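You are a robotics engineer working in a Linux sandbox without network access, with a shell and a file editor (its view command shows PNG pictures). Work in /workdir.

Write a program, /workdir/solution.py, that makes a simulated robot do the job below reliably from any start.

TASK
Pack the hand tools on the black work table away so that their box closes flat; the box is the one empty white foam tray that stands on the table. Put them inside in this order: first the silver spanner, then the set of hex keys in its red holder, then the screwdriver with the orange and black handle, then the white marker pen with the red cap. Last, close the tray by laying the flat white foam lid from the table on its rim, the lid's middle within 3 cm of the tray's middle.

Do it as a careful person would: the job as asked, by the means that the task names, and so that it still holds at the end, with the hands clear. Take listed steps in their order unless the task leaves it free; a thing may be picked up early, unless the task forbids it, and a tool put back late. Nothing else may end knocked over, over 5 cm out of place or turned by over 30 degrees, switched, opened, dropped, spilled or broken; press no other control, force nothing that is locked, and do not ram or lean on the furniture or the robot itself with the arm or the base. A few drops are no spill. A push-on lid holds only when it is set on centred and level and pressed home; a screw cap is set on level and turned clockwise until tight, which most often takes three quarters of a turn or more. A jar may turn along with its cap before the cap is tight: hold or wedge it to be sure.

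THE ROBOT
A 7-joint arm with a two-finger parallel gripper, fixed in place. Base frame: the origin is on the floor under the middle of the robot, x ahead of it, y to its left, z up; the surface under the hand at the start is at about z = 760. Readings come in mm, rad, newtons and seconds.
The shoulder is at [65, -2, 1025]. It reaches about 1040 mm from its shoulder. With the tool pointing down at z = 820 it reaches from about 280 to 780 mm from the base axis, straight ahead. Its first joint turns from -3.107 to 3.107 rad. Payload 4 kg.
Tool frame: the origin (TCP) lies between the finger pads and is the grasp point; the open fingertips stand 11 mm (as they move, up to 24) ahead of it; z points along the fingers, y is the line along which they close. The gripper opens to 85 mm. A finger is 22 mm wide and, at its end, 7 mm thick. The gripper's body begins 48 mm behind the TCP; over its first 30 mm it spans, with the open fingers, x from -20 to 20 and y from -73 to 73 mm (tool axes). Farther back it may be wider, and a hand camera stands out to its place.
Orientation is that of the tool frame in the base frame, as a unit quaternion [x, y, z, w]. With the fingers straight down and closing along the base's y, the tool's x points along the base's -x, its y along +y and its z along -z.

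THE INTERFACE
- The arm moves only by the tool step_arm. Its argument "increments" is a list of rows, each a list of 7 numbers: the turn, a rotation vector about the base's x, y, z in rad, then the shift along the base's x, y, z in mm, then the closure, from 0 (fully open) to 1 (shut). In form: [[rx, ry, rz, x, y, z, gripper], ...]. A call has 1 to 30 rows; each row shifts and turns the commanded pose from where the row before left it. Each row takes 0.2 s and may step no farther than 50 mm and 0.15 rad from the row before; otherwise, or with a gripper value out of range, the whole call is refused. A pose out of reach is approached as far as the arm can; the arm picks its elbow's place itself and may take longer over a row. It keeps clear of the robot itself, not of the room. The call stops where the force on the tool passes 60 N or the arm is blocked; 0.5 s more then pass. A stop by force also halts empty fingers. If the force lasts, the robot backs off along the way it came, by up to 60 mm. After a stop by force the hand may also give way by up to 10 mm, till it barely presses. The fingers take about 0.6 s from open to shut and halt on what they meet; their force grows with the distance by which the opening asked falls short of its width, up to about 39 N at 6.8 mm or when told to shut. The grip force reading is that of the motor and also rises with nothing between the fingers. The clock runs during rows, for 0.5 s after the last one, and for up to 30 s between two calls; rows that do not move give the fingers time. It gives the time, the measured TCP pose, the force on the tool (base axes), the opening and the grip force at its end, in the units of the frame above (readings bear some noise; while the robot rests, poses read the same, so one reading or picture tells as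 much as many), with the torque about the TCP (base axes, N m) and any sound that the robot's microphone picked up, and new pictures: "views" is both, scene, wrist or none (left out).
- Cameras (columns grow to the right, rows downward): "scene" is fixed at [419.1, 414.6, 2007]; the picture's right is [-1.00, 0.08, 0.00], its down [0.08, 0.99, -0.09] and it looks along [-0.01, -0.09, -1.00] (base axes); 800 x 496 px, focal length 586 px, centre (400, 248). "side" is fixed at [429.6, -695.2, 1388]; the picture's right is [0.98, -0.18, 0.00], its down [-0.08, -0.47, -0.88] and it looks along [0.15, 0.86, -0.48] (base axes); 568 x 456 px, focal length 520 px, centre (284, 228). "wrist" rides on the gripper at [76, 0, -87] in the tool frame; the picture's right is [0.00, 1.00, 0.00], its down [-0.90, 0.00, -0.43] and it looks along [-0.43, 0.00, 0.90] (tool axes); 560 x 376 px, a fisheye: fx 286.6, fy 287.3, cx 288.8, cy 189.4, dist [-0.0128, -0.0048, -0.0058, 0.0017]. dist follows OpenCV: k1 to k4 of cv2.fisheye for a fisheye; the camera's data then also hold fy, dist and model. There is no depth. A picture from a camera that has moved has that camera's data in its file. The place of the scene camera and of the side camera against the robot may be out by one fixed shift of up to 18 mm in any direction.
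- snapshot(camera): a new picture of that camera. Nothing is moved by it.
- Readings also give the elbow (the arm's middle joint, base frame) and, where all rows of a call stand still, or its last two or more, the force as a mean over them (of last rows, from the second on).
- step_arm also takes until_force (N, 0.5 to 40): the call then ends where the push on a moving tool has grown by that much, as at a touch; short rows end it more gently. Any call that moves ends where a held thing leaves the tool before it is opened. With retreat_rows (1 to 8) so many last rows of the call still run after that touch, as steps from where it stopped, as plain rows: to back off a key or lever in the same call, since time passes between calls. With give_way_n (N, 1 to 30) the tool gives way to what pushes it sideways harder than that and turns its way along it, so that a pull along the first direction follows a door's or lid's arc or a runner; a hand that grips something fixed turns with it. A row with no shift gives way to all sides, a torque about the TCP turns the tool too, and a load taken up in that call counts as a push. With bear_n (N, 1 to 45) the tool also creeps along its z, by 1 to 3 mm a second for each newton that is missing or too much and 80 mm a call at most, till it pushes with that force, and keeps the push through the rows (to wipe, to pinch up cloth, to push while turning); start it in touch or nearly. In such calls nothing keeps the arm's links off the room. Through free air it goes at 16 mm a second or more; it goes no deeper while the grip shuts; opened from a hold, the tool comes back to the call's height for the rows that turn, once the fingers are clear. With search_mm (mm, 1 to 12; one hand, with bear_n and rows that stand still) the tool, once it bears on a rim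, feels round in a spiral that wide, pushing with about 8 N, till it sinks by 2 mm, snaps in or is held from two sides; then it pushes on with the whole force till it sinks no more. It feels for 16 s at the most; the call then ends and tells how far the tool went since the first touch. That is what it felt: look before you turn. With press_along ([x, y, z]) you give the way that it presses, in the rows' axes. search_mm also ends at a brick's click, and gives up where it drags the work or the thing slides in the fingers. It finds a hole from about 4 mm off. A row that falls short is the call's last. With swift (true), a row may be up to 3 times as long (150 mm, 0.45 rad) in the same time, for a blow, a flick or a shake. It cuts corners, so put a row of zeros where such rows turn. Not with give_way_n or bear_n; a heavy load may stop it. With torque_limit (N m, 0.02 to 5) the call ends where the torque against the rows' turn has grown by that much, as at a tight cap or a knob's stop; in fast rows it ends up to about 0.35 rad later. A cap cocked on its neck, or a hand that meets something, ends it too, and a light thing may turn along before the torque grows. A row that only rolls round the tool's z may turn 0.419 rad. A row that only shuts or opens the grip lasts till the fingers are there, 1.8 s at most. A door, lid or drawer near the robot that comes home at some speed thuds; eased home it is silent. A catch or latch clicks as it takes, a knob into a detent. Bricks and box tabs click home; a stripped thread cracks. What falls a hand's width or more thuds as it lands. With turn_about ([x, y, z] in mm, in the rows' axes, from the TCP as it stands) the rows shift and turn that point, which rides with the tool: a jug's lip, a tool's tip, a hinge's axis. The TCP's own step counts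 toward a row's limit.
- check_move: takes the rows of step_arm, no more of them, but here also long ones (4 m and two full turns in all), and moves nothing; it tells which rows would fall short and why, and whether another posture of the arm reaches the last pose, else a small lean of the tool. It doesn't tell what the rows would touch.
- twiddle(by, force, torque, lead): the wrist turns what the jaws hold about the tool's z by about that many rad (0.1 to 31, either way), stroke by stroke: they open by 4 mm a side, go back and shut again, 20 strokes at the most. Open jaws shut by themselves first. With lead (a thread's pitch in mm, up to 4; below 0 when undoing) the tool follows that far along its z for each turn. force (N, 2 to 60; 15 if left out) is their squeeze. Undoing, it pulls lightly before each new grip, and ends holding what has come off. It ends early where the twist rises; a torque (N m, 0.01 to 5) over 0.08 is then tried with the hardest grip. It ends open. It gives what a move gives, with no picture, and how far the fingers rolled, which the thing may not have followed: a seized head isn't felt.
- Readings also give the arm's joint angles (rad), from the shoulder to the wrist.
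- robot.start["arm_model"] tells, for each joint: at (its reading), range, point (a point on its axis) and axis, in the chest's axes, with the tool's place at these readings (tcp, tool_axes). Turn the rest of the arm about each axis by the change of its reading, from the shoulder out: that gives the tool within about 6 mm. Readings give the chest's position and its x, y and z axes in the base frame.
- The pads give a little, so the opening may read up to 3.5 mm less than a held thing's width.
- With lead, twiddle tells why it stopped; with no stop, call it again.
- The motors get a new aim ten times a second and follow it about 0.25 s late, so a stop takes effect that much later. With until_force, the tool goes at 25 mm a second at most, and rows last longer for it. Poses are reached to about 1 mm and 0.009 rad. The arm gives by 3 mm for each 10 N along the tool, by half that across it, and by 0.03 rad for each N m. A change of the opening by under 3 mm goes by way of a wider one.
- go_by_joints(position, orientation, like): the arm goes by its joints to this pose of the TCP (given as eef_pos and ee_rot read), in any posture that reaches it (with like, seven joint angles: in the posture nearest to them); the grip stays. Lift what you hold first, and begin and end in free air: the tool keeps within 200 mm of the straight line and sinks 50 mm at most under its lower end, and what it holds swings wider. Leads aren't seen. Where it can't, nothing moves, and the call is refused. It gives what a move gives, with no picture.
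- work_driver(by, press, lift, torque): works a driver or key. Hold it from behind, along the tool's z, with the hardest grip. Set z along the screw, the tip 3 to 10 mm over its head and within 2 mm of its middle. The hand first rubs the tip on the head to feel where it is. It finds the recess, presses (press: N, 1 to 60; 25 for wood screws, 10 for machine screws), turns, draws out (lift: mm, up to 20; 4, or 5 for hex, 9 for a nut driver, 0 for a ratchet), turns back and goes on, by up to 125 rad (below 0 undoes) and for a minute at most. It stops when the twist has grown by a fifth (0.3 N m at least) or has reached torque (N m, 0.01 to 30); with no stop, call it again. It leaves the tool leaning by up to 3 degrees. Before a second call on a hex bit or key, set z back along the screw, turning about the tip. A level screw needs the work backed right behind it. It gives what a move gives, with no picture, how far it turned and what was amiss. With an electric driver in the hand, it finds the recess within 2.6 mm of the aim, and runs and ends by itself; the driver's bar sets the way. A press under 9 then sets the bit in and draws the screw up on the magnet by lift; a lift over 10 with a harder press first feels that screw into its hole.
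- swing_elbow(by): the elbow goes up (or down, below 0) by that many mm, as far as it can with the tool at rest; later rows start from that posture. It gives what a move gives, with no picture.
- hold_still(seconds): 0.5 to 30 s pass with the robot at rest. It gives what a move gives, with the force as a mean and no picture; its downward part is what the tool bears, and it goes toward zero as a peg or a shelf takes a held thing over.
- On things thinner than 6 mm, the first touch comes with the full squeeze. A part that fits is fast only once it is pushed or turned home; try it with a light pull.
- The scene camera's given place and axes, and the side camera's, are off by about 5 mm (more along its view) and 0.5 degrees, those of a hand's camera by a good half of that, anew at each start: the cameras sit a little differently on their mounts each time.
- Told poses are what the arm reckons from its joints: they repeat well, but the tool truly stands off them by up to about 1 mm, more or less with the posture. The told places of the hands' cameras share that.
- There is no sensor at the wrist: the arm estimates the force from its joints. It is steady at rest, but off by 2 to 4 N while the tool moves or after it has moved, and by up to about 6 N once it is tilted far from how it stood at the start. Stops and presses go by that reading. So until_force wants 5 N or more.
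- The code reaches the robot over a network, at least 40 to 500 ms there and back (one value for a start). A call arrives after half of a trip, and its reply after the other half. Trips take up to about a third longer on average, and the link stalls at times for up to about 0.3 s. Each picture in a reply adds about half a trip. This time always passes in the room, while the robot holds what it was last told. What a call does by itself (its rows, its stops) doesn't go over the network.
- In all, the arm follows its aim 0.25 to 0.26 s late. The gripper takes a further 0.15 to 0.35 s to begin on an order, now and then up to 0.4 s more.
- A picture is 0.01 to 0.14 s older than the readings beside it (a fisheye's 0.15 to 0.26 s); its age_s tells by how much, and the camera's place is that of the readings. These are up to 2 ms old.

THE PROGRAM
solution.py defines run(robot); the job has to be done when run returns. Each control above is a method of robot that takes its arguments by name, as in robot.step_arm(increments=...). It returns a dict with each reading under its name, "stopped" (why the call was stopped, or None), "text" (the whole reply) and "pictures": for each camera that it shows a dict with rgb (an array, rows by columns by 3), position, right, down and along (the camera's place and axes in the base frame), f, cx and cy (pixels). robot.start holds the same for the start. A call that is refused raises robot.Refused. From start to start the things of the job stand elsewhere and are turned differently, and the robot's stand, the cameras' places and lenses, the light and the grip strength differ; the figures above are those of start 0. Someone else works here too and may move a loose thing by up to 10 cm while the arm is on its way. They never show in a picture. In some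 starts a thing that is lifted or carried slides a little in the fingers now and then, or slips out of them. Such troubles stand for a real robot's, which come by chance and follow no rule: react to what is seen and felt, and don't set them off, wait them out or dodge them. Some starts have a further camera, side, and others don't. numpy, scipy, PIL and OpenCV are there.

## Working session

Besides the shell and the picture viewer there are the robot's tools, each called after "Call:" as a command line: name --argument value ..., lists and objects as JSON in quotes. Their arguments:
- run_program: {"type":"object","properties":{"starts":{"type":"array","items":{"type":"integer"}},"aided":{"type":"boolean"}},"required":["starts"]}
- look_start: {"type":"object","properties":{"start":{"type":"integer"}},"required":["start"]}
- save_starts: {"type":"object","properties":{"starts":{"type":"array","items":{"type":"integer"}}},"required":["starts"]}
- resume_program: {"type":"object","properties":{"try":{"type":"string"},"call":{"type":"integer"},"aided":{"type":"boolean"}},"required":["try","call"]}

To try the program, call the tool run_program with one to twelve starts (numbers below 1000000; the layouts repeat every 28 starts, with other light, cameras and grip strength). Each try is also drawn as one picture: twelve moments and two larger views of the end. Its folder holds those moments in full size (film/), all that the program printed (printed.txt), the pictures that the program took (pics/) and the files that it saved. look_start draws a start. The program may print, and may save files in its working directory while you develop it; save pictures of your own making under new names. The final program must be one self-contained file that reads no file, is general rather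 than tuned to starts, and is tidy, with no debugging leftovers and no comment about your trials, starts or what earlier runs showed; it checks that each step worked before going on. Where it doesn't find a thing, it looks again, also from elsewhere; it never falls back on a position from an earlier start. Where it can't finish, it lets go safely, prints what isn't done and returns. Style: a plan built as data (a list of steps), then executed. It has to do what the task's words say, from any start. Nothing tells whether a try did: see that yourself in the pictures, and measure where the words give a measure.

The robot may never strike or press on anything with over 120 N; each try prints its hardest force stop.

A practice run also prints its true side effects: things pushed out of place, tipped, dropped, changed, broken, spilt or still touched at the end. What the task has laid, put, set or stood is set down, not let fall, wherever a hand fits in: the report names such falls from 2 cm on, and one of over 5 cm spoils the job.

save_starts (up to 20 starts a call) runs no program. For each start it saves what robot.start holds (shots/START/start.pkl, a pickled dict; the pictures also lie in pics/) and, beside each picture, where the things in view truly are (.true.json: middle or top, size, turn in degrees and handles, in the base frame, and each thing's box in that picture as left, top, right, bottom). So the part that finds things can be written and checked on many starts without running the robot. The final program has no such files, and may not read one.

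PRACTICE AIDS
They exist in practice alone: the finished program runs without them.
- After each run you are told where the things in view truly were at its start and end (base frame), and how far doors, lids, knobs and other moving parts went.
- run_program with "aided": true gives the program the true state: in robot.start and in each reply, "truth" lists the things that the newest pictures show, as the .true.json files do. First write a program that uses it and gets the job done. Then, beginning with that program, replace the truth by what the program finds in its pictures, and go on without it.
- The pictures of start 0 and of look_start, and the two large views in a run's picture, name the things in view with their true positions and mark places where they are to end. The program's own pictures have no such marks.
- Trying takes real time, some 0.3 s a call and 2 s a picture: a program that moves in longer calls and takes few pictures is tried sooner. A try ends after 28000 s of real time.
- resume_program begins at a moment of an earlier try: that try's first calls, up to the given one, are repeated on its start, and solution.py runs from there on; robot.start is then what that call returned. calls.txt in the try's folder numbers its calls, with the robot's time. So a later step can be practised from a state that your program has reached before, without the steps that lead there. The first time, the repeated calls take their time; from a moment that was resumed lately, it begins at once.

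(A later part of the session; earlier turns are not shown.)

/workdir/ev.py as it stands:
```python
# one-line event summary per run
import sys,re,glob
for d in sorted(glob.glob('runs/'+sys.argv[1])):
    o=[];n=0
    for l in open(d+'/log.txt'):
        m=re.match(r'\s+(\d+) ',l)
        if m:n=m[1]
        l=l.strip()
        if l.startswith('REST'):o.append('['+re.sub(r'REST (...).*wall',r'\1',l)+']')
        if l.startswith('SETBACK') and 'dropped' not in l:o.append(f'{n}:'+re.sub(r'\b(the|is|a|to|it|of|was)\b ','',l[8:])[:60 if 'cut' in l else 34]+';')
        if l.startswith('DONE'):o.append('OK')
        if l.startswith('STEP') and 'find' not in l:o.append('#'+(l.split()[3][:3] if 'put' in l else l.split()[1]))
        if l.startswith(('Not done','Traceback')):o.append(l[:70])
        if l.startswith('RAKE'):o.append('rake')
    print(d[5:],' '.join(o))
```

Call:
run_program --starts '[1,10,6,9,11,12,13,14,16,17,18,19]' --aided true

```text
start 1: the program ran to its end; ended at 361 s after 226 calls; force stops 0; side effects: none; picture: runs/018_start1/film.png
truly, at the start (base frame, mm): spanner middle [304.0, 489.0, 764.0], turned -130.0 degrees; tray near top [581.0, 586.0, 781.0], turned 137.0 degrees; hex key set middle [163.0, 487.0, 774.0], turned -128.0 degrees; cross screwdriver middle [377.0, 284.0, 775.0], turned 57.0 degrees; marker pen middle [527.0, 266.0, 769.0], turned 163.0 degrees; foam lid middle [791.0, 6.0, 773.0], turned -45.0 degrees; rim of the white tray top [581.0, 586.0, 870.0], turned 138.0 degrees
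truly, at the end (base frame, mm): spanner middle [487.0, 671.0, 785.0], turned -133.0 degrees; hex key set middle [581.0, 589.0, 795.0], turned -133.0 degrees; cross screwdriver middle [651.0, 608.0, 794.0], turned 129.0 degrees; marker pen middle [539.0, 644.0, 790.0], turned -113.0 degrees; foam lid middle [585.0, 593.0, 883.0], turned -43.0 degrees; rim of the white tray top [581.0, 586.0, 870.0], turned 138.0 degrees; white tray middle [581.0, 586.0, 815.0], turned 137.0 degrees
truly, parts that move: spray bottle trigger turns from 0 (shut) to 20 (open) degrees: -0 at the start, -0 to -0 on the way, -0 at the end; emergency stop slides from 0 (shut) to 8 (open) mm: 0 at the start, 0 to 0 on the way, 0 at the end; right feed button slides from 0 (shut) to 4 (open) mm: -0 at the start, -0 to -0 on the way, -0 at the end; left feed button slides from 0 (shut) to 4 (open) mm: -0 at the start, -0 to -0 on the way, -0 at the end; load button slides from 0 (shut) to 4 (open) mm: -0 at the start, -0 to -0 on the way, -0 at the end; feed direction switch turns from 0 (shut) to 60 (open) degrees: 0 at the start, 0 to 0 on the way, 0 at the end; dark guide wheel turns from 0 (shut) to 360 (open) degrees: 0 at the start, 0 to 0 on the way, 0 at the end

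start 10: the program ran to its end; ended at 410 s after 233 calls; force stops 0; side effects: none; picture: runs/018_start10/film.png
truly, at the start (base frame, mm): spanner middle [216.0, 528.0, 764.0], turned -37.0 degrees; tray near top [596.0, 579.0, 781.0], turned -161.0 degrees; hex key set middle [277.0, 335.0, 774.0], turned -143.0 degrees; cross screwdriver middle [356.0, 303.0, 775.0], turned 38.0 degrees; marker pen middle [382.0, 176.0, 769.0], turned -40.0 degrees; foam lid middle [655.0, 41.0, 773.0], turned -45.0 degrees; rim of the white tray top [596.0, 579.0, 870.0], turned -159.0 degrees
truly, at the end (base frame, mm): spanner middle [561.0, 626.0, 785.0], turned -170.0 degrees; tray near top [596.0, 579.0, 781.0], turned -161.0 degrees; hex key set middle [678.0, 602.0, 795.0], turned 180.0 degrees; cross screwdriver middle [600.0, 569.0, 796.0], turned -3.0 degrees; marker pen middle [556.0, 519.0, 791.0], turned 20.0 degrees; foam lid middle [597.0, 590.0, 883.0], turned 19.0 degrees; rim of the white tray top [596.0, 579.0, 870.0], turned -159.0 degrees; white tray middle [596.0, 579.0, 815.0], turned -161.0 degrees
truly, parts that move: spray bottle trigger turns from 0 (shut) to 20 (open) degrees: -0 at the start, -0 to -0 on the way, -0 at the end; emergency stop slides from 0 (shut) to 8 (open) mm: 0 at the start, 0 to 0 on the way, 0 at the end; right feed button slides from 0 (shut) to 4 (open) mm: -0 at the start, -0 to -0 on the way, -0 at the end; feed direction switch turns from 0 (shut) to 60 (open) degrees: 0 at the start, 0 to 0 on the way, 0 at the end; left feed button slides from 0 (shut) to 4 (open) mm: -0 at the start, -0 to -0 on the way, -0 at the end; dark guide wheel turns from 0 (shut) to 360 (open) degrees: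 0 at the start, 0 to 0 on the way, 0 at the end

start 6: the program ran to its end; ended at 371 s after 198 calls; force stops 0; side effects: none; picture: runs/018_start6/film.png
truly, at the start (base frame, mm): spanner middle [89.0, 638.0, 764.0], turned -103.0 degrees; tray near top [548.0, 576.0, 781.0], turned -47.0 degrees; hex key set middle [223.0, 553.0, 774.0], turned 167.0 degrees; cross screwdriver middle [417.0, 300.0, 775.0], turned 47.0 degrees; marker pen middle [286.0, 303.0, 769.0], turned -170.0 degrees; foam lid middle [682.0, 60.0, 773.0], turned -45.0 degrees; rim of the white tray top [548.0, 576.0, 870.0], turned -46.0 degrees; white tray middle [548.0, 576.0, 815.0], turned -47.0 degrees
truly, at the end (base frame, mm): spanner middle [519.0, 607.0, 785.0], turned -97.0 degrees; hex key set middle [454.0, 641.0, 795.0], turned 54.0 degrees; cross screwdriver middle [614.0, 601.0, 796.0], turned 122.0 degrees; marker pen middle [573.0, 545.0, 790.0], turned -87.0 degrees; foam lid middle [549.0, 572.0, 883.0], turned -48.0 degrees; rim of the white tray top [548.0, 576.0, 870.0], turned -46.0 degrees; white tray middle [548.0, 576.0, 815.0], turned -47.0 degrees

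start 9: the program ran to its end; ended at 299 s after 177 calls; force stops 0; side effects: none; picture: runs/018_start9/film.png
truly, at the start (base frame, mm): spanner middle [28.0, 614.0, 764.0], turned 149.0 degrees; tray near top [495.0, 608.0, 781.0], turned -45.0 degrees; hex key set middle [257.0, 503.0, 774.0], turned -140.0 degrees; cross screwdriver middle [383.0, 337.0, 775.0], turned 50.0 degrees; marker pen middle [436.0, 238.0, 769.0], turned -140.0 degrees; foam lid middle [628.0, 86.0, 773.0], turned -45.0 degrees; rim of the white tray top [495.0, 608.0, 870.0], turned -44.0 degrees; white tray middle [495.0, 608.0, 815.0], turned -45.0 degrees
truly, at the end (base frame, mm): spanner middle [543.0, 562.0, 785.0], turned 6.0 degrees; tray near top [495.0, 608.0, 781.0], turned -45.0 degrees; hex key set middle [461.0, 696.0, 795.0], turned 166.0 degrees; cross screwdriver middle [465.0, 653.0, 796.0], turned 163.0 degrees; marker pen middle [487.0, 607.0, 790.0], turned 175.0 degrees; foam lid middle [496.0, 610.0, 883.0], turned -45.0 degrees; rim of the white tray top [495.0, 608.0, 870.0], turned -44.0 degrees; white tray middle [495.0, 608.0, 815.0], turned -45.0 degrees
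truly, parts that move: spray bottle trigger turns from 0 (shut) to 20 (open) degrees: -0 at the start, -0 to -0 on the way, -0 at the end; emergency stop slides from 0 (shut) to 8 (open) mm: 0 at the start, 0 to 0 on the way, 0 at the end; right feed button slides from 0 (shut) to 4 (open) mm: -0 at the start, -0 to -0 on the way, -0 at the end; left feed button slides from 0 (shut) to 4 (open) mm: -0 at the start, -0 to -0 on the way, -0 at the end; feed direction switch turns from 0 (shut) to 60 (open) degrees: 0 at the start, 0 to 0 on the way, 0 at the end

start 11: the program ran to its end; ended at 434 s after 220 calls; force stops 0; side effects: none; picture: runs/018_start11/film.png
truly, at the start (base frame, mm): spanner middle [146.0, 425.0, 764.0], turned -20.0 degrees; tray near top [503.0, 522.0, 781.0], turned 137.0 degrees; hex key set middle [255.0, 252.0, 774.0], turned 62.0 degrees; cross screwdriver middle [332.0, 198.0, 775.0], turned -149.0 degrees; marker pen middle [430.0, 144.0, 769.0], turned -161.0 degrees; foam lid middle [778.0, -25.0, 773.0], turned -45.0 degrees; rim of the white tray top [503.0, 522.0, 870.0], turned 138.0 degrees; white tray middle [503.0, 522.0, 815.0], turned 137.0 degrees
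truly, at the end (base frame, mm): spanner middle [536.0, 495.0, 785.0], turned -172.0 degrees; hex key set middle [567.0, 430.0, 795.0], turned 47.0 degrees; cross screwdriver middle [502.0, 590.0, 796.0], turned -30.0 degrees; marker pen middle [455.0, 554.0, 790.0], turned 178.0 degrees; foam lid middle [504.0, 524.0, 883.0], turned -43.0 degrees; rim of the white tray top [503.0, 522.0, 870.0], turned 138.0 degrees; emergency stop middle [538.0, 926.0, 868.0], slid to 0.0 (shut 0.0, open 8.0); right feed button middle [486.0, 960.0, 839.0], slid to -0.0 (shut 0.0, open 4.0); left feed button middle [450.0, 995.0, 839.0], slid to -0.0 (shut 0.0, open 4.0); lid middle [212.0, 1047.0, 923.0], turned -65.0 degrees; load button middle [415.0, 1030.0, 839.0], slid to -0.0 (shut 0.0, open 4.0); purge button middle [380.0, 1066.0, 839.0], slid to -0.0 (shut 0.0, open 4.0); memory stick middle [426.0, 836.0, 764.0], turned -25.0 degrees; nozzle sponge middle [330.0, 952.0, 776.0]; spray bottle trigger middle [68.0, 874.0, 985.0], turned to -0.0 degrees (shut 0.0, open 20.0); stop button middle [344.0, 1101.0, 839.0], slid to -0.0 (shut 0.0, open 4.0)
truly, parts that move: spray bottle trigger turns from 0 (shut) to 20 (open) degrees: -0 at the start, -0 to -0 on the way, -0 at the end; emergency stop slides from 0 (shut) to 8 (open) mm: 0 at the start, 0 to 0 on the way, 0 at the end; right feed button slides from 0 (shut) to 4 (open) mm: -0 at the start, -0 to -0 on the way, -0 at the end; feed direction switch turns from 0 (shut) to 60 (open) degrees: 0 at the start, 0 to 0 on the way, 0 at the end; left feed button slides from 0 (shut) to 4 (open) mm: -0 at the start, -0 to -0 on the way, -0 at the end; load button slides from 0 (shut) to 4 (open) mm: -0 at the start, -0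 to -0 on the way, -0 at the end; purge button slides from 0 (shut) to 4 (open) mm: -0 at the start, -0 to -0 on the way, -0 at the end; stop button slides from 0 (shut) to 4 (open) mm: -0 at the start, -0 to -0 on the way, -0 at the end

start 12: the program ran to its end; ended at 424 s after 227 calls; force stops 0; side effects: none; picture: runs/018_start12/film.png
truly, at the start (base frame, mm): spanner middle [185.0, 437.0, 764.0], turned -11.0 degrees; tray near top [530.0, 573.0, 781.0], turned -45.0 degrees; hex key set middle [272.0, 306.0, 774.0], turned -116.0 degrees; cross screwdriver middle [452.0, 287.0, 775.0], turned 76.0 degrees; marker pen middle [512.0, 36.0, 769.0], turned 123.0 degrees; foam lid middle [694.0, 127.0, 773.0], turned -45.0 degrees; rim of the white tray top [530.0, 573.0, 870.0], turned -44.0 degrees
truly, at the end (base frame, mm): spanner middle [607.0, 495.0, 785.0], turned -134.0 degrees; tray near top [530.0, 573.0, 781.0], turned -45.0 degrees; hex key set middle [549.0, 539.0, 795.0], turned -135.0 degrees; cross screwdriver middle [546.0, 647.0, 796.0], turned -34.0 degrees; marker pen middle [490.0, 617.0, 790.0], turned 175.0 degrees; foam lid middle [531.0, 577.0, 883.0], turned -45.0 degrees; rim of the white tray top [530.0, 573.0, 870.0], turned -44.0 degrees; white tray middle [530.0, 573.0, 815.0], turned -45.0 degrees
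truly, parts that move: spray bottle trigger turns from 0 (shut) to 20 (open) degrees: -0 at the start, -0 to -0 on the way, -0 at the end

start 13: the program ran to its end; ended at 414 s after 207 calls; force stops 0; side effects: none; picture: runs/018_start13/film.png
truly, at the start (base frame, mm): spanner middle [90.0, 624.0, 764.0], turned -87.0 degrees; tray near top [530.0, 573.0, 781.0], turned -45.0 degrees; hex key set middle [249.0, 448.0, 774.0], turned -132.0 degrees; cross screwdriver middle [339.0, 383.0, 775.0], turned -136.0 degrees; marker pen middle [513.0, 258.0, 769.0], turned -167.0 degrees; foam lid middle [788.0, -57.0, 773.0], turned -45.0 degrees; rim of the white tray top [530.0, 573.0, 870.0], turned -44.0 degrees
truly, at the end (base frame, mm): spanner middle [442.0, 662.0, 785.0], turned -134.0 degrees; tray near top [530.0, 573.0, 781.0], turned -45.0 degrees; hex key set middle [607.0, 513.0, 795.0], turned -164.0 degrees; cross screwdriver middle [514.0, 557.0, 796.0], turned -74.0 degrees; marker pen middle [567.0, 609.0, 790.0], turned -54.0 degrees; foam lid middle [534.0, 578.0, 883.0], turned -45.0 degrees; rim of the white tray top [530.0, 573.0, 870.0], turned -44.0 degrees; white tray middle [530.0, 573.0, 815.0], turned -45.0 degrees
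truly, parts that move: spray bottle trigger turns from 0 (shut) to 20 (open) degrees: -0 at the start, -0 to -0 on the way, -0 at the end; emergency stop slides from 0 (shut) to 8 (open) mm: 0 at the start, 0 to 0 on the way, 0 at the end; right feed button slides from 0 (shut) to 4 (open) mm: -0 at the start, -0 to -0 on the way, -0 at the end; left feed button slides from 0 (shut) to 4 (open) mm: -0 at the start, -0 to -0 on the way, -0 at the end; load button slides from 0 (shut) to 4 (open) mm: -0 at the start, -0 to -0 on the way, -0 at the end; feed direction switch turns from 0 (shut) to 60 (open) degrees: 0 at the start, 0 to 0 on the way, 0 at the end

start 14: the program ran to its end; ended at 315 s after 183 calls; force stops 0; side effects: none; picture: runs/018_start14/film.png
truly, at the start (base frame, mm): spanner middle [-9.0, 671.0, 764.0], turned 106.0 degrees; tray near top [518.0, 608.0, 781.0], turned 44.0 degrees; hex key set middle [108.0, 513.0, 774.0], turned -127.0 degrees; cross screwdriver middle [271.0, 260.0, 775.0], turned -99.0 degrees; marker pen middle [508.0, 276.0, 769.0], turned -143.0 degrees; foam lid middle [578.0, -8.0, 773.0], turned -45.0 degrees; rim of the white tray top [518.0, 608.0, 870.0], turned 45.0 degrees; white tray middle [518.0, 608.0, 815.0], turned 44.0 degrees
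truly, at the end (base frame, mm): spanner middle [532.0, 533.0, 785.0], turned 45.0 degrees; hex key set middle [586.0, 656.0, 795.0], turned -137.0 degrees; cross screwdriver middle [450.0, 623.0, 796.0], turned -147.0 degrees; marker pen middle [468.0, 564.0, 790.0], turned -136.0 degrees; foam lid middle [516.0, 613.0, 883.0], turned 44.0 degrees; rim of the white tray top [518.0, 608.0, 870.0], turned 45.0 degrees; white tray middle [518.0, 608.0, 815.0], turned 43.0 degrees
truly, parts that move: emergency stop slides from 0 (shut) to 8 (open) mm: 0 at the start, 0 to 0 on the way, 0 at the end; spray bottle trigger turns from 0 (shut) to 20 (open) degrees: -0 at the start, -0 to -0 on the way, -0 at the end; right feed button slides from 0 (shut) to 4 (open) mm: -0 at the start, -0 to -0 on the way, -0 at the end; feed direction switch turns from 0 (shut) to 60 (open) degrees: 0 at the start, 0 to 0 on the way, 0 at the end; dark guide wheel turns from 0 (shut) to 360 (open) degrees: 0 at the start, 0 to 0 on the way, 0 at the end; left feed button slides from 0 (shut) to 4 (open) mm: -0 at the start, -0 to -0 on the way, -0 at the end; load button slides from 0 (shut) to 4 (open) mm: -0 at the start, -0 to -0 on the way, -0 at the end

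start 16: the program ran to its end; ended at 363 s after 194 calls; force stops 0; side effects: none; picture: runs/018_start16/film.png
truly, at the start (base frame, mm): spanner middle [22.0, 602.0, 764.0], turned 140.0 degrees; tray near top [484.0, 574.0, 781.0], turned -76.0 degrees; hex key set middle [176.0, 368.0, 774.0], turned -177.0 degrees; cross screwdriver middle [268.0, 421.0, 775.0], turned -42.0 degrees; marker pen middle [361.0, 149.0, 769.0], turned -23.0 degrees; foam lid middle [761.0, 72.0, 773.0], turned -45.0 degrees; rim of the white tray top [484.0, 574.0, 870.0], turned -75.0 degrees
truly, at the end (base frame, mm): spanner middle [442.0, 522.0, 785.0], turned 95.0 degrees; hex key set middle [442.0, 683.0, 795.0], turned -157.0 degrees; cross screwdriver middle [536.0, 564.0, 796.0], turned -64.0 degrees; marker pen middle [501.0, 512.0, 790.0], turned 104.0 degrees; foam lid middle [487.0, 575.0, 883.0], turned -76.0 degrees; rim of the white tray top [484.0, 574.0, 870.0], turned -75.0 degrees; white tray middle [484.0, 574.0, 815.0], turned -76.0 degrees
truly, parts that move: spray bottle trigger turns from 0 (shut) to 20 (open) degrees: -0 at the start, -0 to -0 on the way, -0 at the end; emergency stop slides from 0 (shut) to 8 (open) mm: 0 at the start, 0 to 0 on the way, 0 at the end; right feed button slides from 0 (shut) to 4 (open) mm: -0 at the start, -0 to -0 on the way, -0 at the end; left feed button slides from 0 (shut) to 4 (open) mm: -0 at the start, -0 to -0 on the way, -0 at the end; feed direction switch turns from 0 (shut) to 60 (open) degrees: 0 at the start, 0 to 0 on the way, 0 at the end

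start 17: the program ran to its end; ended at 378 s after 195 calls; force stops 0; side effects: none; picture: runs/018_start17/film.png
truly, at the start (base frame, mm): spanner middle [372.0, 431.0, 764.0], turned 14.0 degrees; tray near top [730.0, 30.0, 781.0], turned -90.0 degrees; hex key set middle [501.0, 48.0, 774.0], turned -95.0 degrees; cross screwdriver middle [425.0, -154.0, 775.0], turned 173.0 degrees; marker pen middle [441.0, -91.0, 769.0], turned 177.0 degrees; foam lid middle [528.0, -628.0, 773.0], turned -90.0 degrees; rim of the white tray top [730.0, 30.0, 870.0], turned -89.0 degrees
truly, at the end (base frame, mm): spanner middle [678.0, 6.0, 785.0], turned 80.0 degrees; hex key set middle [747.0, -38.0, 795.0], turned 109.0 degrees; cross screwdriver middle [786.0, 4.0, 796.0], turned -79.0 degrees; marker pen middle [733.0, 150.0, 789.0], turned -170.0 degrees; foam lid middle [738.0, 33.0, 883.0], turned -90.0 degrees; rim of the white tray top [730.0, 30.0, 870.0], turned -89.0 degrees; white tray middle [730.0, 30.0, 815.0], turned -90.0 degrees
truly, parts that move: spray bottle trigger turns from 0 (shut) to 20 (open) degrees: -0 at the start, -0 to -0 on the way, -0 at the end; emergency stop slides from 0 (shut) to 8 (open) mm: 0 at the start, 0 to 0 on the way, 0 at the end; feed direction switch turns from 0 (shut) to 60 (open) degrees: 0 at the start, 0 to 0 on the way, 0 at the end

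start 18: the program ran to its end; ended at 440 s after 241 calls; force stops 0; side effects: none; picture: runs/018_start18/film.png
truly, at the start (base frame, mm): spanner middle [73.0, 506.0, 764.0], turned -70.0 degrees; tray near top [520.0, 571.0, 781.0], turned -47.0 degrees; hex key set middle [188.0, 578.0, 774.0], turned -127.0 degrees; cross screwdriver middle [313.0, 393.0, 775.0], turned 81.0 degrees; marker pen middle [396.0, 187.0, 769.0], turned 1.0 degrees; foam lid middle [723.0, 134.0, 773.0], turned -45.0 degrees; rim of the white tray top [520.0, 571.0, 870.0], turned -46.0 degrees
truly, at the end (base frame, mm): spanner middle [592.0, 489.0, 785.0], turned -137.0 degrees; tray near top [520.0, 571.0, 781.0], turned -47.0 degrees; hex key set middle [540.0, 536.0, 795.0], turned -137.0 degrees; cross screwdriver middle [549.0, 634.0, 796.0], turned -46.0 degrees; marker pen middle [471.0, 628.0, 790.0], turned 134.0 degrees; foam lid middle [523.0, 577.0, 883.0], turned -47.0 degrees; rim of the white tray top [520.0, 571.0, 870.0], turned -46.0 degrees; white tray middle [520.0, 571.0, 815.0], turned -47.0 degrees
truly, parts that move: spray bottle trigger turns from 0 (shut) to 20 (open) degrees: -0 at the start, -0 to -0 on the way, -0 at the end

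start 19: the program ran to its end; ended at 497 s after 243 calls; force stops 0; side effects: none; picture: runs/018_start19/film.png
truly, at the start (base frame, mm): spanner middle [40.0, 542.0, 764.0], turned -11.0 degrees; tray near top [622.0, 573.0, 781.0], turned 95.0 degrees; hex key set middle [201.0, 519.0, 774.0], turned -144.0 degrees; cross screwdriver middle [372.0, 263.0, 775.0], turned -103.0 degrees; marker pen middle [463.0, 94.0, 769.0], turned 138.0 degrees; foam lid middle [752.0, -31.0, 773.0], turned -45.0 degrees; rim of the white tray top [622.0, 573.0, 870.0], turned 96.0 degrees
truly, at the end (base frame, mm): spanner middle [627.0, 517.0, 785.0], turned -175.0 degrees; hex key set middle [648.0, 590.0, 795.0], turned -145.0 degrees; cross screwdriver middle [604.0, 625.0, 796.0], turned -127.0 degrees; marker pen middle [643.0, 464.0, 790.0], turned -155.0 degrees; foam lid middle [631.0, 578.0, 883.0], turned -85.0 degrees; rim of the white tray top [622.0, 573.0, 870.0], turned 96.0 degrees; white tray middle [622.0, 573.0, 815.0], turned 95.0 degrees
truly, parts that move: spray bottle trigger turns from 0 (shut) to 20 (open) degrees: -0 at the start, -0 to -0 on the way, -0 at the end; emergency stop slides from 0 (shut) to 8 (open) mm: 0 at the start, 0 to 0 on the way, 0 at the end; right feed button slides from 0 (shut) to 4 (open) mm: -0 at the start, -0 to -0 on the way, -0 at the end; feed direction switch turns from 0 (shut) to 60 (open) degrees: 0 at the start, 0 to 0 on the way, 0 at the end; left feed button slides from 0 (shut) to 4 (open) mm: -0 at the start, -0 to -0 on the way, -0 at the end; load button slides from 0 (shut) to 4 (open) mm: -0 at the start, -0 to -0 on the way, -0 at the end
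```

```bash
cd /workdir; python3 ev.py '018_*'; grep -c "lid lies on its rim" runs/018_*/log.txt | tr '\n' ' '; grep -h "stack" runs/018_start10/log.txt runs/018_start19/log.txt
```

```text
018_start1 #spa #hex 58:move cut short (stopped in row 2: held thing left tool; comm; #scr 98:move cut short (stopped in row 3: held thing left tool; comm; #mar #lay #centre #take
018_start10 #spa #hex 51:hex key set no longer where was; 60:hex key set no longer where was; 69:hex key set no longer where was; rake 87:hex key set had be drawn clear; #scr #mar #lay #centre #take
018_start11 #spa 31:spanner no longer where was; #hex #scr #mar #lay #centre 208:lid not be seen on tray; 214:lid not be seen on tray; Not done: centre the lid; take the hand away
018_start12 #spa #hex #scr #mar #lay 159:tray no longer where was; #centre #take
018_start13 #spa 34:move cut short (stopped in row 1: held thing left tool; comm; #hex 73:move cut short (stopped in row 3: held thing left tool; comm; #scr #mar #lay #centre #take
018_start14 #spa #hex 51:hex key set no longer where was; #scr #mar #lay #centre #take
018_start16 #spa #hex #scr #mar #lay #centre #take
018_start17 #spa #hex #scr #mar #lay #centre #take
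018_start18 #spa #hex 55:hex key set no longer where was; #scr #mar #lay 174:tray no longer where was; #centre #take
018_start19 #spa #hex 92:there no room for in tray; #scr #mar #lay #centre 228:side lid that juts out beyond reac; 235:side lid that juts out beyond reac; 239:side lid that juts out beyond reac; #take
018_start6 #spa #hex 58:move cut short (stopped in row 3: held thing left tool; comm; #scr #mar #lay #centre #take
018_start9 #spa #hex #scr #mar #lay #centre #take
runs/018_start1/log.txt:1 runs/018_start10/log.txt:1 runs/018_start11/log.txt:0 runs/018_start12/log.txt:1 runs/018_start13/log.txt:1 runs/018_start14/log.txt:1 runs/018_start16/log.txt:1 runs/018_start17/log.txt:1 runs/018_start18/log.txt:1 runs/018_start19/log.txt:1 runs/018_start6/log.txt:1 runs/018_start9/log.txt:1 stack [607.93 542.12   3.49] [591.15 588.62   0.34] 0.04949814381960676 0.0026824057567864656
stack [608.29 542.12   3.49] [592.33 589.18   0.34] 0.025672110104827783 0.0028560967184603214
stack [591.79 593.95   3.48] [579.89 867.45   1.07] 2.0560025295998314 0.0031349887140095234
stack [591.01 592.28   3.48] [592.33 589.18   0.34] 0.06501839336127983 0.0026439595967531204
stack [591.83 594.26   3.48] [592.69 860.82   0.95] 2.103279306445533 0.0030585250351577997
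stack [590.84 592.2    3.48] [592.33 589.18   0.34] 0.06523045232168913 0.0026136436499655247
stack [582.39 571.7    1.62] [630.4  572.86   1.65] 0.20646937370956642 0.0037924221251159906
stack [582.47 571.95   1.62] [630.53 572.85   1.65] 0.22560011004883418 0.003898037364706397
stack [634.88 578.51   1.65] [625.73 572.75   1.65] 0.16654656097365683 0.003040003590285778
stack [632.97 577.68   1.65] [779.11 840.71   1.65] 2.2771056836338737 0.0029395970050245523
stack [633.94 580.62   1.65] [624.9  573.33   1.65] 0.07172929985966006 0.002372263465076685
stack [635.33 578.25   1.65] [625.82 573.31   1.65] 0.18245838668373882 0.0029320993926376104
stack [635.33 578.2    1.65] [625.84 573.29   1.65] 0.2050953372856914 0.0028398639988154173
```

Call:
run_program --starts '[20,21,22,23,24,25,26,27,28,31]' --aided true

```text
start 20: the program ran to its end; ended at 548 s after 340 calls; force stops 0; side effects: none; picture: runs/019_start20/film.png
truly, at the start (base frame, mm): spanner middle [14.0, 625.0, 764.0], turned 53.0 degrees; tray near top [569.0, 612.0, 781.0], turned 145.0 degrees; hex key set middle [91.0, 523.0, 774.0], turned 143.0 degrees; cross screwdriver middle [387.0, 291.0, 775.0], turned 55.0 degrees; marker pen middle [521.0, 244.0, 769.0], turned -142.0 degrees; foam lid middle [734.0, 3.0, 773.0], turned -45.0 degrees; rim of the white tray top [569.0, 612.0, 870.0], turned 146.0 degrees; sponge middle [180.0, 746.0, 776.0]
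truly, at the end (base frame, mm): spanner middle [619.0, 582.0, 785.0], turned 58.0 degrees; hex key set middle [542.0, 634.0, 795.0], turned 5.0 degrees; cross screwdriver middle [564.0, 682.0, 797.0], turned -22.0 degrees; marker pen middle [657.0, 551.0, 790.0], turned -124.0 degrees; foam lid middle [573.0, 623.0, 883.0], turned -35.0 degrees; rim of the white tray top [568.0, 612.0, 870.0], turned 146.0 degrees; white tray middle [568.0, 612.0, 815.0], turned 145.0 degrees
truly, parts that move: spray bottle trigger turns from 0 (shut) to 20 (open) degrees: -0 at the start, -0 to -0 on the way, -0 at the end; emergency stop slides from 0 (shut) to 8 (open) mm: 0 at the start, 0 to 0 on the way, 0 at the end; right feed button slides from 0 (shut) to 4 (open) mm: -0 at the start, -0 to -0 on the way, -0 at the end; feed direction switch turns from 0 (shut) to 60 (open) degrees: 0 at the start, 0 to 0 on the way, 0 at the end; left feed button slides from 0 (shut) to 4 (open) mm: -0 at the start, -0 to -0 on the way, -0 at the end; load button slides from 0 (shut) to 4 (open) mm: -0 at the start, -0 to -0 on the way, -0 at the end

start 21: the program ran to its end; ended at 370 s after 204 calls; force stops 0; side effects: none; picture: runs/019_start21/film.png
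truly, at the start (base frame, mm): spanner middle [164.0, 522.0, 764.0], turned -54.0 degrees; tray near top [520.0, 606.0, 781.0], turned -40.0 degrees; hex key set middle [332.0, 445.0, 774.0], turned 45.0 degrees; cross screwdriver middle [383.0, 336.0, 775.0], turned 10.0 degrees; marker pen middle [486.0, 245.0, 769.0], turned -107.0 degrees; foam lid middle [735.0, 129.0, 773.0], turned -45.0 degrees; rim of the white tray top [520.0, 606.0, 870.0], turned -39.0 degrees; white tray middle [520.0, 606.0, 815.0], turned -40.0 degrees
truly, at the end (base frame, mm): spanner middle [433.0, 677.0, 785.0], turned -138.0 degrees; tray near top [520.0, 606.0, 781.0], turned -40.0 degrees; hex key set middle [489.0, 635.0, 795.0], turned 49.0 degrees; cross screwdriver middle [588.0, 628.0, 794.0], turned 133.0 degrees; marker pen middle [562.0, 570.0, 790.0], turned -80.0 degrees; foam lid middle [523.0, 610.0, 883.0], turned -40.0 degrees; rim of the white tray top [520.0, 606.0, 870.0], turned -39.0 degrees; white tray middle [520.0, 606.0, 815.0], turned -40.0 degrees
truly, parts that move: spray bottle trigger turns from 0 (shut) to 20 (open) degrees: -0 at the start, -0 to -0 on the way, -0 at the end

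start 22: the program ran to its end; ended at 307 s after 180 calls; force stops 0; side effects: none; picture: runs/019_start22/film.png
truly, at the start (base frame, mm): spanner middle [199.0, 465.0, 764.0], turned -144.0 degrees; tray near top [518.0, 600.0, 781.0], turned -141.0 degrees; hex key set middle [157.0, 553.0, 774.0], turned -103.0 degrees; cross screwdriver middle [349.0, 354.0, 775.0], turned 128.0 degrees; marker pen middle [261.0, 342.0, 769.0], turned -43.0 degrees; foam lid middle [613.0, 64.0, 773.0], turned -45.0 degrees; rim of the white tray top [518.0, 600.0, 870.0], turned -140.0 degrees; sponge middle [145.0, 711.0, 776.0]
truly, at the end (base frame, mm): spanner middle [446.0, 626.0, 785.0], turned -141.0 degrees; hex key set middle [568.0, 670.0, 795.0], turned -132.0 degrees; cross screwdriver middle [528.0, 593.0, 796.0], turned 19.0 degrees; marker pen middle [495.0, 520.0, 790.0], turned -151.0 degrees; foam lid middle [517.0, 606.0, 883.0], turned 38.0 degrees; rim of the white tray top [518.0, 600.0, 870.0], turned -140.0 degrees; white tray middle [518.0, 600.0, 815.0], turned -141.0 degrees
truly, parts that move: emergency stop slides from 0 (shut) to 8 (open) mm: 0 at the start, 0 to 0 on the way, 0 at the end; right feed button slides from 0 (shut) to 4 (open) mm: -0 at the start, -0 to -0 on the way, -0 at the end; left feed button slides from 0 (shut) to 4 (open) mm: -0 at the start, -0 to -0 on the way, -0 at the end; feed direction switch turns from 0 (shut) to 60 (open) degrees: 0 at the start, 0 to 0 on the way, 0 at the end; load button slides from 0 (shut) to 4 (open) mm: -0 at the start, -0 to -0 on the way, -0 at the end

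start 23: the program ran to its end; ended at 322 s after 176 calls; force stops 0; side effects: none; picture: runs/019_start23/film.png
truly, at the start (base frame, mm): spanner middle [117.0, 535.0, 764.0], turned 82.0 degrees; tray near top [495.0, 608.0, 781.0], turned -45.0 degrees; hex key set middle [208.0, 420.0, 774.0], turned -86.0 degrees; cross screwdriver middle [303.0, 326.0, 775.0], turned 19.0 degrees; marker pen middle [507.0, 294.0, 769.0], turned 135.0 degrees; foam lid middle [716.0, -36.0, 773.0], turned -45.0 degrees; rim of the white tray top [495.0, 608.0, 870.0], turned -44.0 degrees
truly, at the end (base frame, mm): spanner middle [543.0, 635.0, 785.0], turned 146.0 degrees; tray near top [495.0, 608.0, 781.0], turned -45.0 degrees; hex key set middle [555.0, 513.0, 795.0], turned -145.0 degrees; cross screwdriver middle [463.0, 599.0, 796.0], turned 165.0 degrees; marker pen middle [415.0, 693.0, 789.0], turned -145.0 degrees; foam lid middle [499.0, 613.0, 883.0], turned -45.0 degrees; rim of the white tray top [495.0, 608.0, 870.0], turned -44.0 degrees; white tray middle [495.0, 608.0, 815.0], turned -45.0 degrees

start 24: the program ran to its end; ended at 435 s after 232 calls; force stops 0; side effects: none; picture: runs/019_start24/film.png
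truly, at the start (base frame, mm): spanner middle [138.0, 490.0, 764.0], turned 142.0 degrees; tray near top [673.0, 546.0, 781.0], turned 70.0 degrees; hex key set middle [288.0, 567.0, 774.0], turned 121.0 degrees; cross screwdriver middle [496.0, 328.0, 775.0], turned -50.0 degrees; marker pen middle [476.0, 125.0, 769.0], turned 117.0 degrees; foam lid middle [867.0, 117.0, 773.0], turned -45.0 degrees; rim of the white tray top [673.0, 546.0, 870.0], turned 72.0 degrees
truly, at the end (base frame, mm): spanner middle [701.0, 476.0, 785.0], turned 71.0 degrees; hex key set middle [724.0, 599.0, 795.0], turned 48.0 degrees; cross screwdriver middle [623.0, 588.0, 796.0], turned -123.0 degrees; marker pen middle [641.0, 501.0, 790.0], turned -99.0 degrees; foam lid middle [676.0, 546.0, 883.0], turned -110.0 degrees; rim of the white tray top [673.0, 546.0, 870.0], turned 72.0 degrees; white tray middle [673.0, 546.0, 815.0], turned 70.0 degrees
truly, parts that move: spray bottle trigger turns from 0 (shut) to 20 (open) degrees: -0 at the start, -0 to -0 on the way, -0 at the end; emergency stop slides from 0 (shut) to 8 (open) mm: 0 at the start, 0 to 0 on the way, 0 at the end; right feed button slides from 0 (shut) to 4 (open) mm: -0 at the start, -0 to -0 on the way, -0 at the end; feed direction switch turns from 0 (shut) to 60 (open) degrees: 0 at the start, 0 to 0 on the way, 0 at the end; dark guide wheel turns from 0 (shut) to 360 (open) degrees: 0 at the start, 0 to 0 on the way, 0 at the end; left feed button slides from 0 (shut) to 4 (open) mm: -0 at the start, -0 to -0 on the way, -0 at the end

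start 25: the program ran to its end; ended at 521 s after 340 calls; force stops 0; side effects: spanner tipped; spanner was dropped, not set down; spanner was let fall 12 cm into its place; picture: runs/019_start25/film.png
truly, at the start (base frame, mm): spanner middle [38.0, 479.0, 764.0], turned -102.0 degrees; tray near top [566.0, 559.0, 781.0], turned -139.0 degrees; hex key set middle [212.0, 345.0, 774.0], turned 152.0 degrees; cross screwdriver middle [355.0, 236.0, 775.0], turned 176.0 degrees; marker pen middle [504.0, 179.0, 769.0], turned 43.0 degrees; foam lid middle [848.0, -53.0, 773.0], turned -45.0 degrees; rim of the white tray top [566.0, 559.0, 870.0], turned -138.0 degrees; white tray middle [566.0, 559.0, 815.0], turned -139.0 degrees
truly, at the end (base frame, mm): spanner middle [545.0, 524.0, 785.0], turned -140.0 degrees; tray near top [566.0, 559.0, 781.0], turned -140.0 degrees; hex key set middle [607.0, 632.0, 795.0], turned -150.0 degrees; cross screwdriver middle [617.0, 535.0, 796.0], turned -135.0 degrees; marker pen middle [483.0, 552.0, 790.0], turned 31.0 degrees; foam lid middle [566.0, 560.0, 883.0], turned 40.0 degrees; rim of the white tray top [566.0, 559.0, 870.0], turned -138.0 degrees; white tray middle [566.0, 559.0, 815.0], turned -140.0 degrees
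truly, parts that move: spray bottle trigger turns from 0 (shut) to 20 (open) degrees: -0 at the start, -0 to -0 on the way, -0 at the end; emergency stop slides from 0 (shut) to 8 (open) mm: 0 at the start, 0 to 0 on the way, 0 at the end; right feed button slides from 0 (shut) to 4 (open) mm: -0 at the start, -0 to -0 on the way, -0 at the end; feed direction switch turns from 0 (shut) to 60 (open) degrees: 0 at the start, 0 to 0 on the way, 0 at the end; dark guide wheel turns from 0 (shut) to 360 (open) degrees: 0 at the start, 0 to 0 on the way, 0 at the end; left feed button slides from 0 (shut) to 4 (open) mm: -0 at the start, -0 to -0 on the way, -0 at the end

start 26: the program ran to its end; ended at 334 s after 195 calls; force stops 0; side effects: none; picture: runs/019_start26/film.png
truly, at the start (base frame, mm): spanner middle [163.0, 455.0, 764.0], turned -128.0 degrees; tray near top [543.0, 583.0, 781.0], turned -37.0 degrees; hex key set middle [194.0, 632.0, 774.0], turned 52.0 degrees; cross screwdriver middle [342.0, 299.0, 775.0], turned 22.0 degrees; marker pen middle [484.0, 192.0, 769.0], turned 22.0 degrees; foam lid middle [728.0, 83.0, 773.0], turned -45.0 degrees; rim of the white tray top [543.0, 583.0, 870.0], turned -35.0 degrees; white tray middle [543.0, 583.0, 815.0], turned -37.0 degrees
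truly, at the end (base frame, mm): spanner middle [509.0, 626.0, 785.0], turned -77.0 degrees; tray near top [543.0, 583.0, 781.0], turned -37.0 degrees; hex key set middle [436.0, 636.0, 795.0], turned 64.0 degrees; cross screwdriver middle [603.0, 618.0, 796.0], turned 129.0 degrees; marker pen middle [578.0, 557.0, 790.0], turned 113.0 degrees; foam lid middle [546.0, 584.0, 883.0], turned -37.0 degrees; rim of the white tray top [543.0, 583.0, 870.0], turned -35.0 degrees; white tray middle [543.0, 583.0, 815.0], turned -37.0 degrees
truly, parts that move: emergency stop slides from 0 (shut) to 8 (open) mm: 0 at the start, 0 to 0 on the way, 0 at the end

start 27: the program ran to its end; ended at 596 s after 364 calls; force stops 0; side effects: none; picture: runs/019_start27/film.png
truly, at the start (base frame, mm): spanner middle [126.0, 438.0, 764.0], turned -44.0 degrees; tray near top [495.0, 538.0, 781.0], turned -45.0 degrees; hex key set middle [298.0, 418.0, 774.0], turned -108.0 degrees; cross screwdriver middle [285.0, 243.0, 775.0], turned 54.0 degrees; marker pen middle [380.0, 221.0, 769.0], turned -159.0 degrees; foam lid middle [704.0, 130.0, 773.0], turned -45.0 degrees; rim of the white tray top [495.0, 538.0, 870.0], turned -44.0 degrees; white tray middle [495.0, 538.0, 815.0], turned -45.0 degrees; sponge middle [145.0, 711.0, 776.0]
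truly, at the end (base frame, mm): spanner middle [469.0, 567.0, 785.0], turned -94.0 degrees; tray near top [495.0, 538.0, 781.0], turned -45.0 degrees; hex key set middle [410.0, 587.0, 795.0], turned -114.0 degrees; cross screwdriver middle [560.0, 549.0, 796.0], turned 124.0 degrees; marker pen middle [527.0, 491.0, 790.0], turned -84.0 degrees; foam lid middle [496.0, 540.0, 883.0], turned -45.0 degrees; rim of the white tray top [495.0, 538.0, 870.0], turned -44.0 degrees; white tray middle [495.0, 538.0, 815.0], turned -45.0 degrees
truly, parts that move: spray bottle trigger turns from 0 (shut) to 20 (open) degrees: -0 at the start, -0 to -0 on the way, -0 at the end; emergency stop slides from 0 (shut) to 8 (open) mm: 0 at the start, 0 to 0 on the way, 0 at the end; right feed button slides from 0 (shut) to 4 (open) mm: -0 at the start, -0 to -0 on the way, -0 at the end; left feed button slides from 0 (shut) to 4 (open) mm: -0 at the start, -0 to -0 on the way, -0 at the end; feed direction switch turns from 0 (shut) to 60 (open) degrees: 0 at the start, 0 to 0 on the way, 0 at the end

start 28: the program ran to its end; ended at 335 s after 176 calls; force stops 0; side effects: none; picture: runs/019_start28/film.png
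truly, at the start (base frame, mm): spanner middle [138.0, 565.0, 764.0], turned -134.0 degrees; tray near top [530.0, 573.0, 781.0], turned -45.0 degrees; hex key set middle [257.0, 354.0, 774.0], turned -151.0 degrees; cross screwdriver middle [430.0, 311.0, 775.0], turned -118.0 degrees; marker pen middle [558.0, 205.0, 769.0], turned -30.0 degrees; foam lid middle [700.0, -52.0, 773.0], turned -45.0 degrees; rim of the white tray top [530.0, 573.0, 870.0], turned -44.0 degrees; white tray middle [530.0, 573.0, 815.0], turned -45.0 degrees
truly, at the end (base frame, mm): spanner middle [607.0, 594.0, 785.0], turned -45.0 degrees; hex key set middle [587.0, 521.0, 795.0], turned -75.0 degrees; cross screwdriver middle [532.0, 537.0, 796.0], turned -74.0 degrees; marker pen middle [444.0, 662.0, 791.0], turned 35.0 degrees; foam lid middle [533.0, 577.0, 883.0], turned -45.0 degrees; rim of the white tray top [530.0, 573.0, 870.0], turned -44.0 degrees; white tray middle [530.0, 573.0, 815.0], turned -45.0 degrees
truly, parts that move: spray bottle trigger turns from 0 (shut) to 20 (open) degrees: -0 at the start, -0 to -0 on the way, -0 at the end; emergency stop slides from 0 (shut) to 8 (open) mm: 0 at the start, 0 to 0 on the way, 0 at the end; right feed button slides from 0 (shut) to 4 (open) mm: -0 at the start, -0 to -0 on the way, -0 at the end; feed direction switch turns from 0 (shut) to 60 (open) degrees: 0 at the start, 0 to 0 on the way, 0 at the end; left feed button slides from 0 (shut) to 4 (open) mm: -0 at the start, -0 to -0 on the way, -0 at the end

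start 31: the program ran to its end; ended at 338 s after 196 calls; force stops 0; side effects: none; picture: runs/019_start31/film.png
truly, at the start (base frame, mm): spanner middle [126.0, 529.0, 764.0], turned 116.0 degrees; tray near top [618.0, 566.0, 781.0], turned 56.0 degrees; hex key set middle [249.0, 399.0, 774.0], turned 51.0 degrees; cross screwdriver middle [387.0, 334.0, 775.0], turned -78.0 degrees; marker pen middle [708.0, 256.0, 769.0], turned -152.0 degrees; foam lid middle [775.0, -51.0, 773.0], turned -45.0 degrees; rim of the white tray top [618.0, 566.0, 870.0], turned 58.0 degrees
truly, at the end (base frame, mm): spanner middle [628.0, 492.0, 785.0], turned 57.0 degrees; hex key set middle [580.0, 529.0, 795.0], turned 36.0 degrees; cross screwdriver middle [579.0, 600.0, 796.0], turned -133.0 degrees; marker pen middle [683.0, 624.0, 790.0], turned -154.0 degrees; foam lid middle [620.0, 570.0, 883.0], turned -123.0 degrees; rim of the white tray top [618.0, 566.0, 870.0], turned 58.0 degrees; white tray middle [618.0, 566.0, 815.0], turned 56.0 degrees
truly, parts that move: spray bottle trigger turns from 0 (shut) to 20 (open) degrees: -0 at the start, -0 to -0 on the way, -0 at the end; emergency stop slides from 0 (shut) to 8 (open) mm: 0 at the start, 0 to 0 on the way, 0 at the end; right feed button slides from 0 (shut) to 4 (open) mm: -0 at the start, -0 to -0 on the way, -0 at the end; feed direction switch turns from 0 (shut) to 60 (open) degrees: 0 at the start, 0 to 0 on the way, 0 at the end; left feed button slides from 0 (shut) to 4 (open) mm: -0 at the start, -0 to -0 on the way, -0 at the end; load button slides from 0 (shut) to 4 (open) mm: -0 at the start, -0 to -0 on the way, -0 at the end; dark guide wheel turns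 from 0 (shut) to 360 (open) degrees: 0 at the start, 0 to 0 on the way, 0 at the end
```

```bash
cd /workdir; python3 ev.py '019_*'; cat lg.py vl.py; python3 lg.py 018_start10 'STEP put the hex' 60 | cut -c1-170 | grep -v "step\|snap"
```

```text
019_start20 #spa 37:has slipped out fingers; rake 61:spanner had be drawn clear; rake 83:spanner had be drawn clear; 93:hand has no room get at it; 103:hand has no room get at it; 113:hand has no room get at it; 123:hand has no room get at it; 133:hand has no room get at it; 143:hand has no room get at it; 153:hand has no room get at it; rake 175:spanner had be drawn clear; rake 197:spanner had be drawn clear; #hex #scr #mar #lay #centre #take
019_start21 #spa #hex #scr 82:move cut short (stopped in row 3: held thing left tool; comm; #mar #lay #centre #take
019_start22 #spa #hex #scr #mar #lay #centre #take
019_start23 #spa #hex #scr #mar #lay #centre #take
019_start24 #spa #hex #scr #mar #lay 160:tray no longer where was; #centre #take
019_start25 #spa 34:move cut short (stopped in row 3: held thing left tool; comm; 46:spanner no longer where was; 60:spanner no longer where was; 74:spanner no longer where was; rake 93:spanner had be drawn clear; 109:has slipped out fingers; rake 131:spanner had be drawn clear; #hex 177:move cut short (stopped in row 11: held thing left tool; com; 198:has slipped out fingers; #scr #mar #lay #centre #take
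019_start26 #spa #hex #scr #mar #lay #centre #take
019_start27 #spa #hex #scr 79:screwdriver no longer where was; 93:screwdriver no longer where was; 107:screwdriver no longer where was; rake 126:screwdriver had be drawn clear; 138:screwdriver no longer where was; 152:screwdriver no longer where was; 166:screwdriver no longer where was; rake 184:screwdriver had be drawn clear; 196:screwdriver no longer where was; #mar #lay 290:tray no longer where was; #centre #take
019_start28 #spa #hex #scr #mar #lay #centre #take
019_start31 #spa 31:spanner no longer where was; #hex #scr #mar #lay #centre #take
# compact log: lg.py run [from-pattern] [max lines]
import sys,re,glob
for d in sorted(glob.glob('runs/'+sys.argv[1])):
    L=open(d+'/log.txt').read().split('\n');i=next((i for i,l in enumerate(L) if re.search(sys.argv[2],l)),len(L)) if len(sys.argv)>2 else 0
    n=int(sys.argv[3]) if len(sys.argv)>3 else 999;b=int(sys.argv[4]) if len(sys.argv)>4 else 0
    print('==',d)
    L=[l for l in L[max(i-b,0):] if not re.search(r'snap|TRUE (spray|spong|wiping|memory|emerg|right|left|feed|dark)',l)]
    for l in L[:n]:
        l=re.sub(r' q( -?\d\.\d){7}','',l) if len(sys.argv)<6 else l
        if re.match(r'\s+\d+ ',l): l=re.sub(r'(\d\d\d)\.\d',r'\1',l)
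        print(re.sub(r'\s+',' ',l).replace(',','').strip()[:200])
# montage of the wrist views that precede log lines matching a pattern
import sys,re,glob;from vw import views;from mont import *
ims=[]
for d in sorted(glob.glob('runs/'+sys.argv[1])):
    V={n:(c,p) for n,c,p,r,T in views(d)};n=None;done=set()
    for l in open(d+'/log.txt'):
        m=re.match(r'\s+(\d+) snap',l)
        if m:n=int(m[1])
        if re.search(sys.argv[2],l) and n not in done:
            done.add(n);c,p=V[n];ims.append(lab(p['rgb'] if c=='wrist' else cv2.resize(p['rgb'],(560,347),interpolation=cv2.INTER_AREA),d.split('start')[1]+':'+str(n)))
ims=ims[:20]
save('v/a.png',mont(ims,min(len(ims),3) if len(ims)<7 else 4,.85 if len(ims)<7 else .65))
== runs/018_start10
STEP put the hex key set into the tray
see hex key set [272.57 338.54 0.64] 0.99
see screwdriver [351.17 307.04 0.68] 0.98
see marker pen [381.2 176.59 5.58] 0.96
see spanner [427.82 437.16 5.69] 0.6
PLAN hex key set 0.0 [ 0. -30. -10. -20.] 68.0 [652.14 578.15 2.78 781. 0. ]
see hex key set [251.07 320.79 0.69] 0.95
SETBACK the hex key set is no longer where it was
While trying to put the hex key set into the tray: the hex key set is no longer where it was
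see hex key set [272.07 338.41 3.78] 0.99
see screwdriver [351.04 306.91 0.67] 0.98
see marker pen [381.45 176.84 5.56] 0.95
see spanner [432.57 440.41 5.66] 0.63
PLAN hex key set 0.0 [180. -30. 10. 20.] 68.0 [652.14 578.15 5.92 781. 0. ]
see hex key set [250.94 320.29 0.7 ] 0.95
SETBACK the hex key set is no longer where it was
While trying to put the hex key set into the tray: the hex key set is no longer where it was
see hex key set [272.32 339.04 3.79] 0.99
see screwdriver [351.29 307.16 0.68] 0.98
see marker pen [381.32 177.09 5.57] 0.96
see spanner [429.44 442.91 5.64] 0.62
PLAN hex key set 0.0 [180. -30. 10. 20.] 68.0 [652.14 578.15 5.92 781. 0. ]
see hex key set [250.44 320.16 0.7 ] 0.95
SETBACK the hex key set is no longer where it was
While trying to put the hex key set into the tray: the hex key set is no longer where it was
see hex key set [271.82 338.54 3.78] 0.99
see screwdriver [351.17 307.41 0.67] 0.98
see marker pen [381.2 177.34 5.56] 0.94
see spanner [429.69 442.41 5.64] 0.62
RAKE [271.82 338.54 817.59] [ 0. 0. -1.] [-0. 0. 0.] [51.05 20.48 0. ]
TRUE hex key set [330 357 774 -143 0]
TRUE hex key set [329 355 774 -143 0]
```

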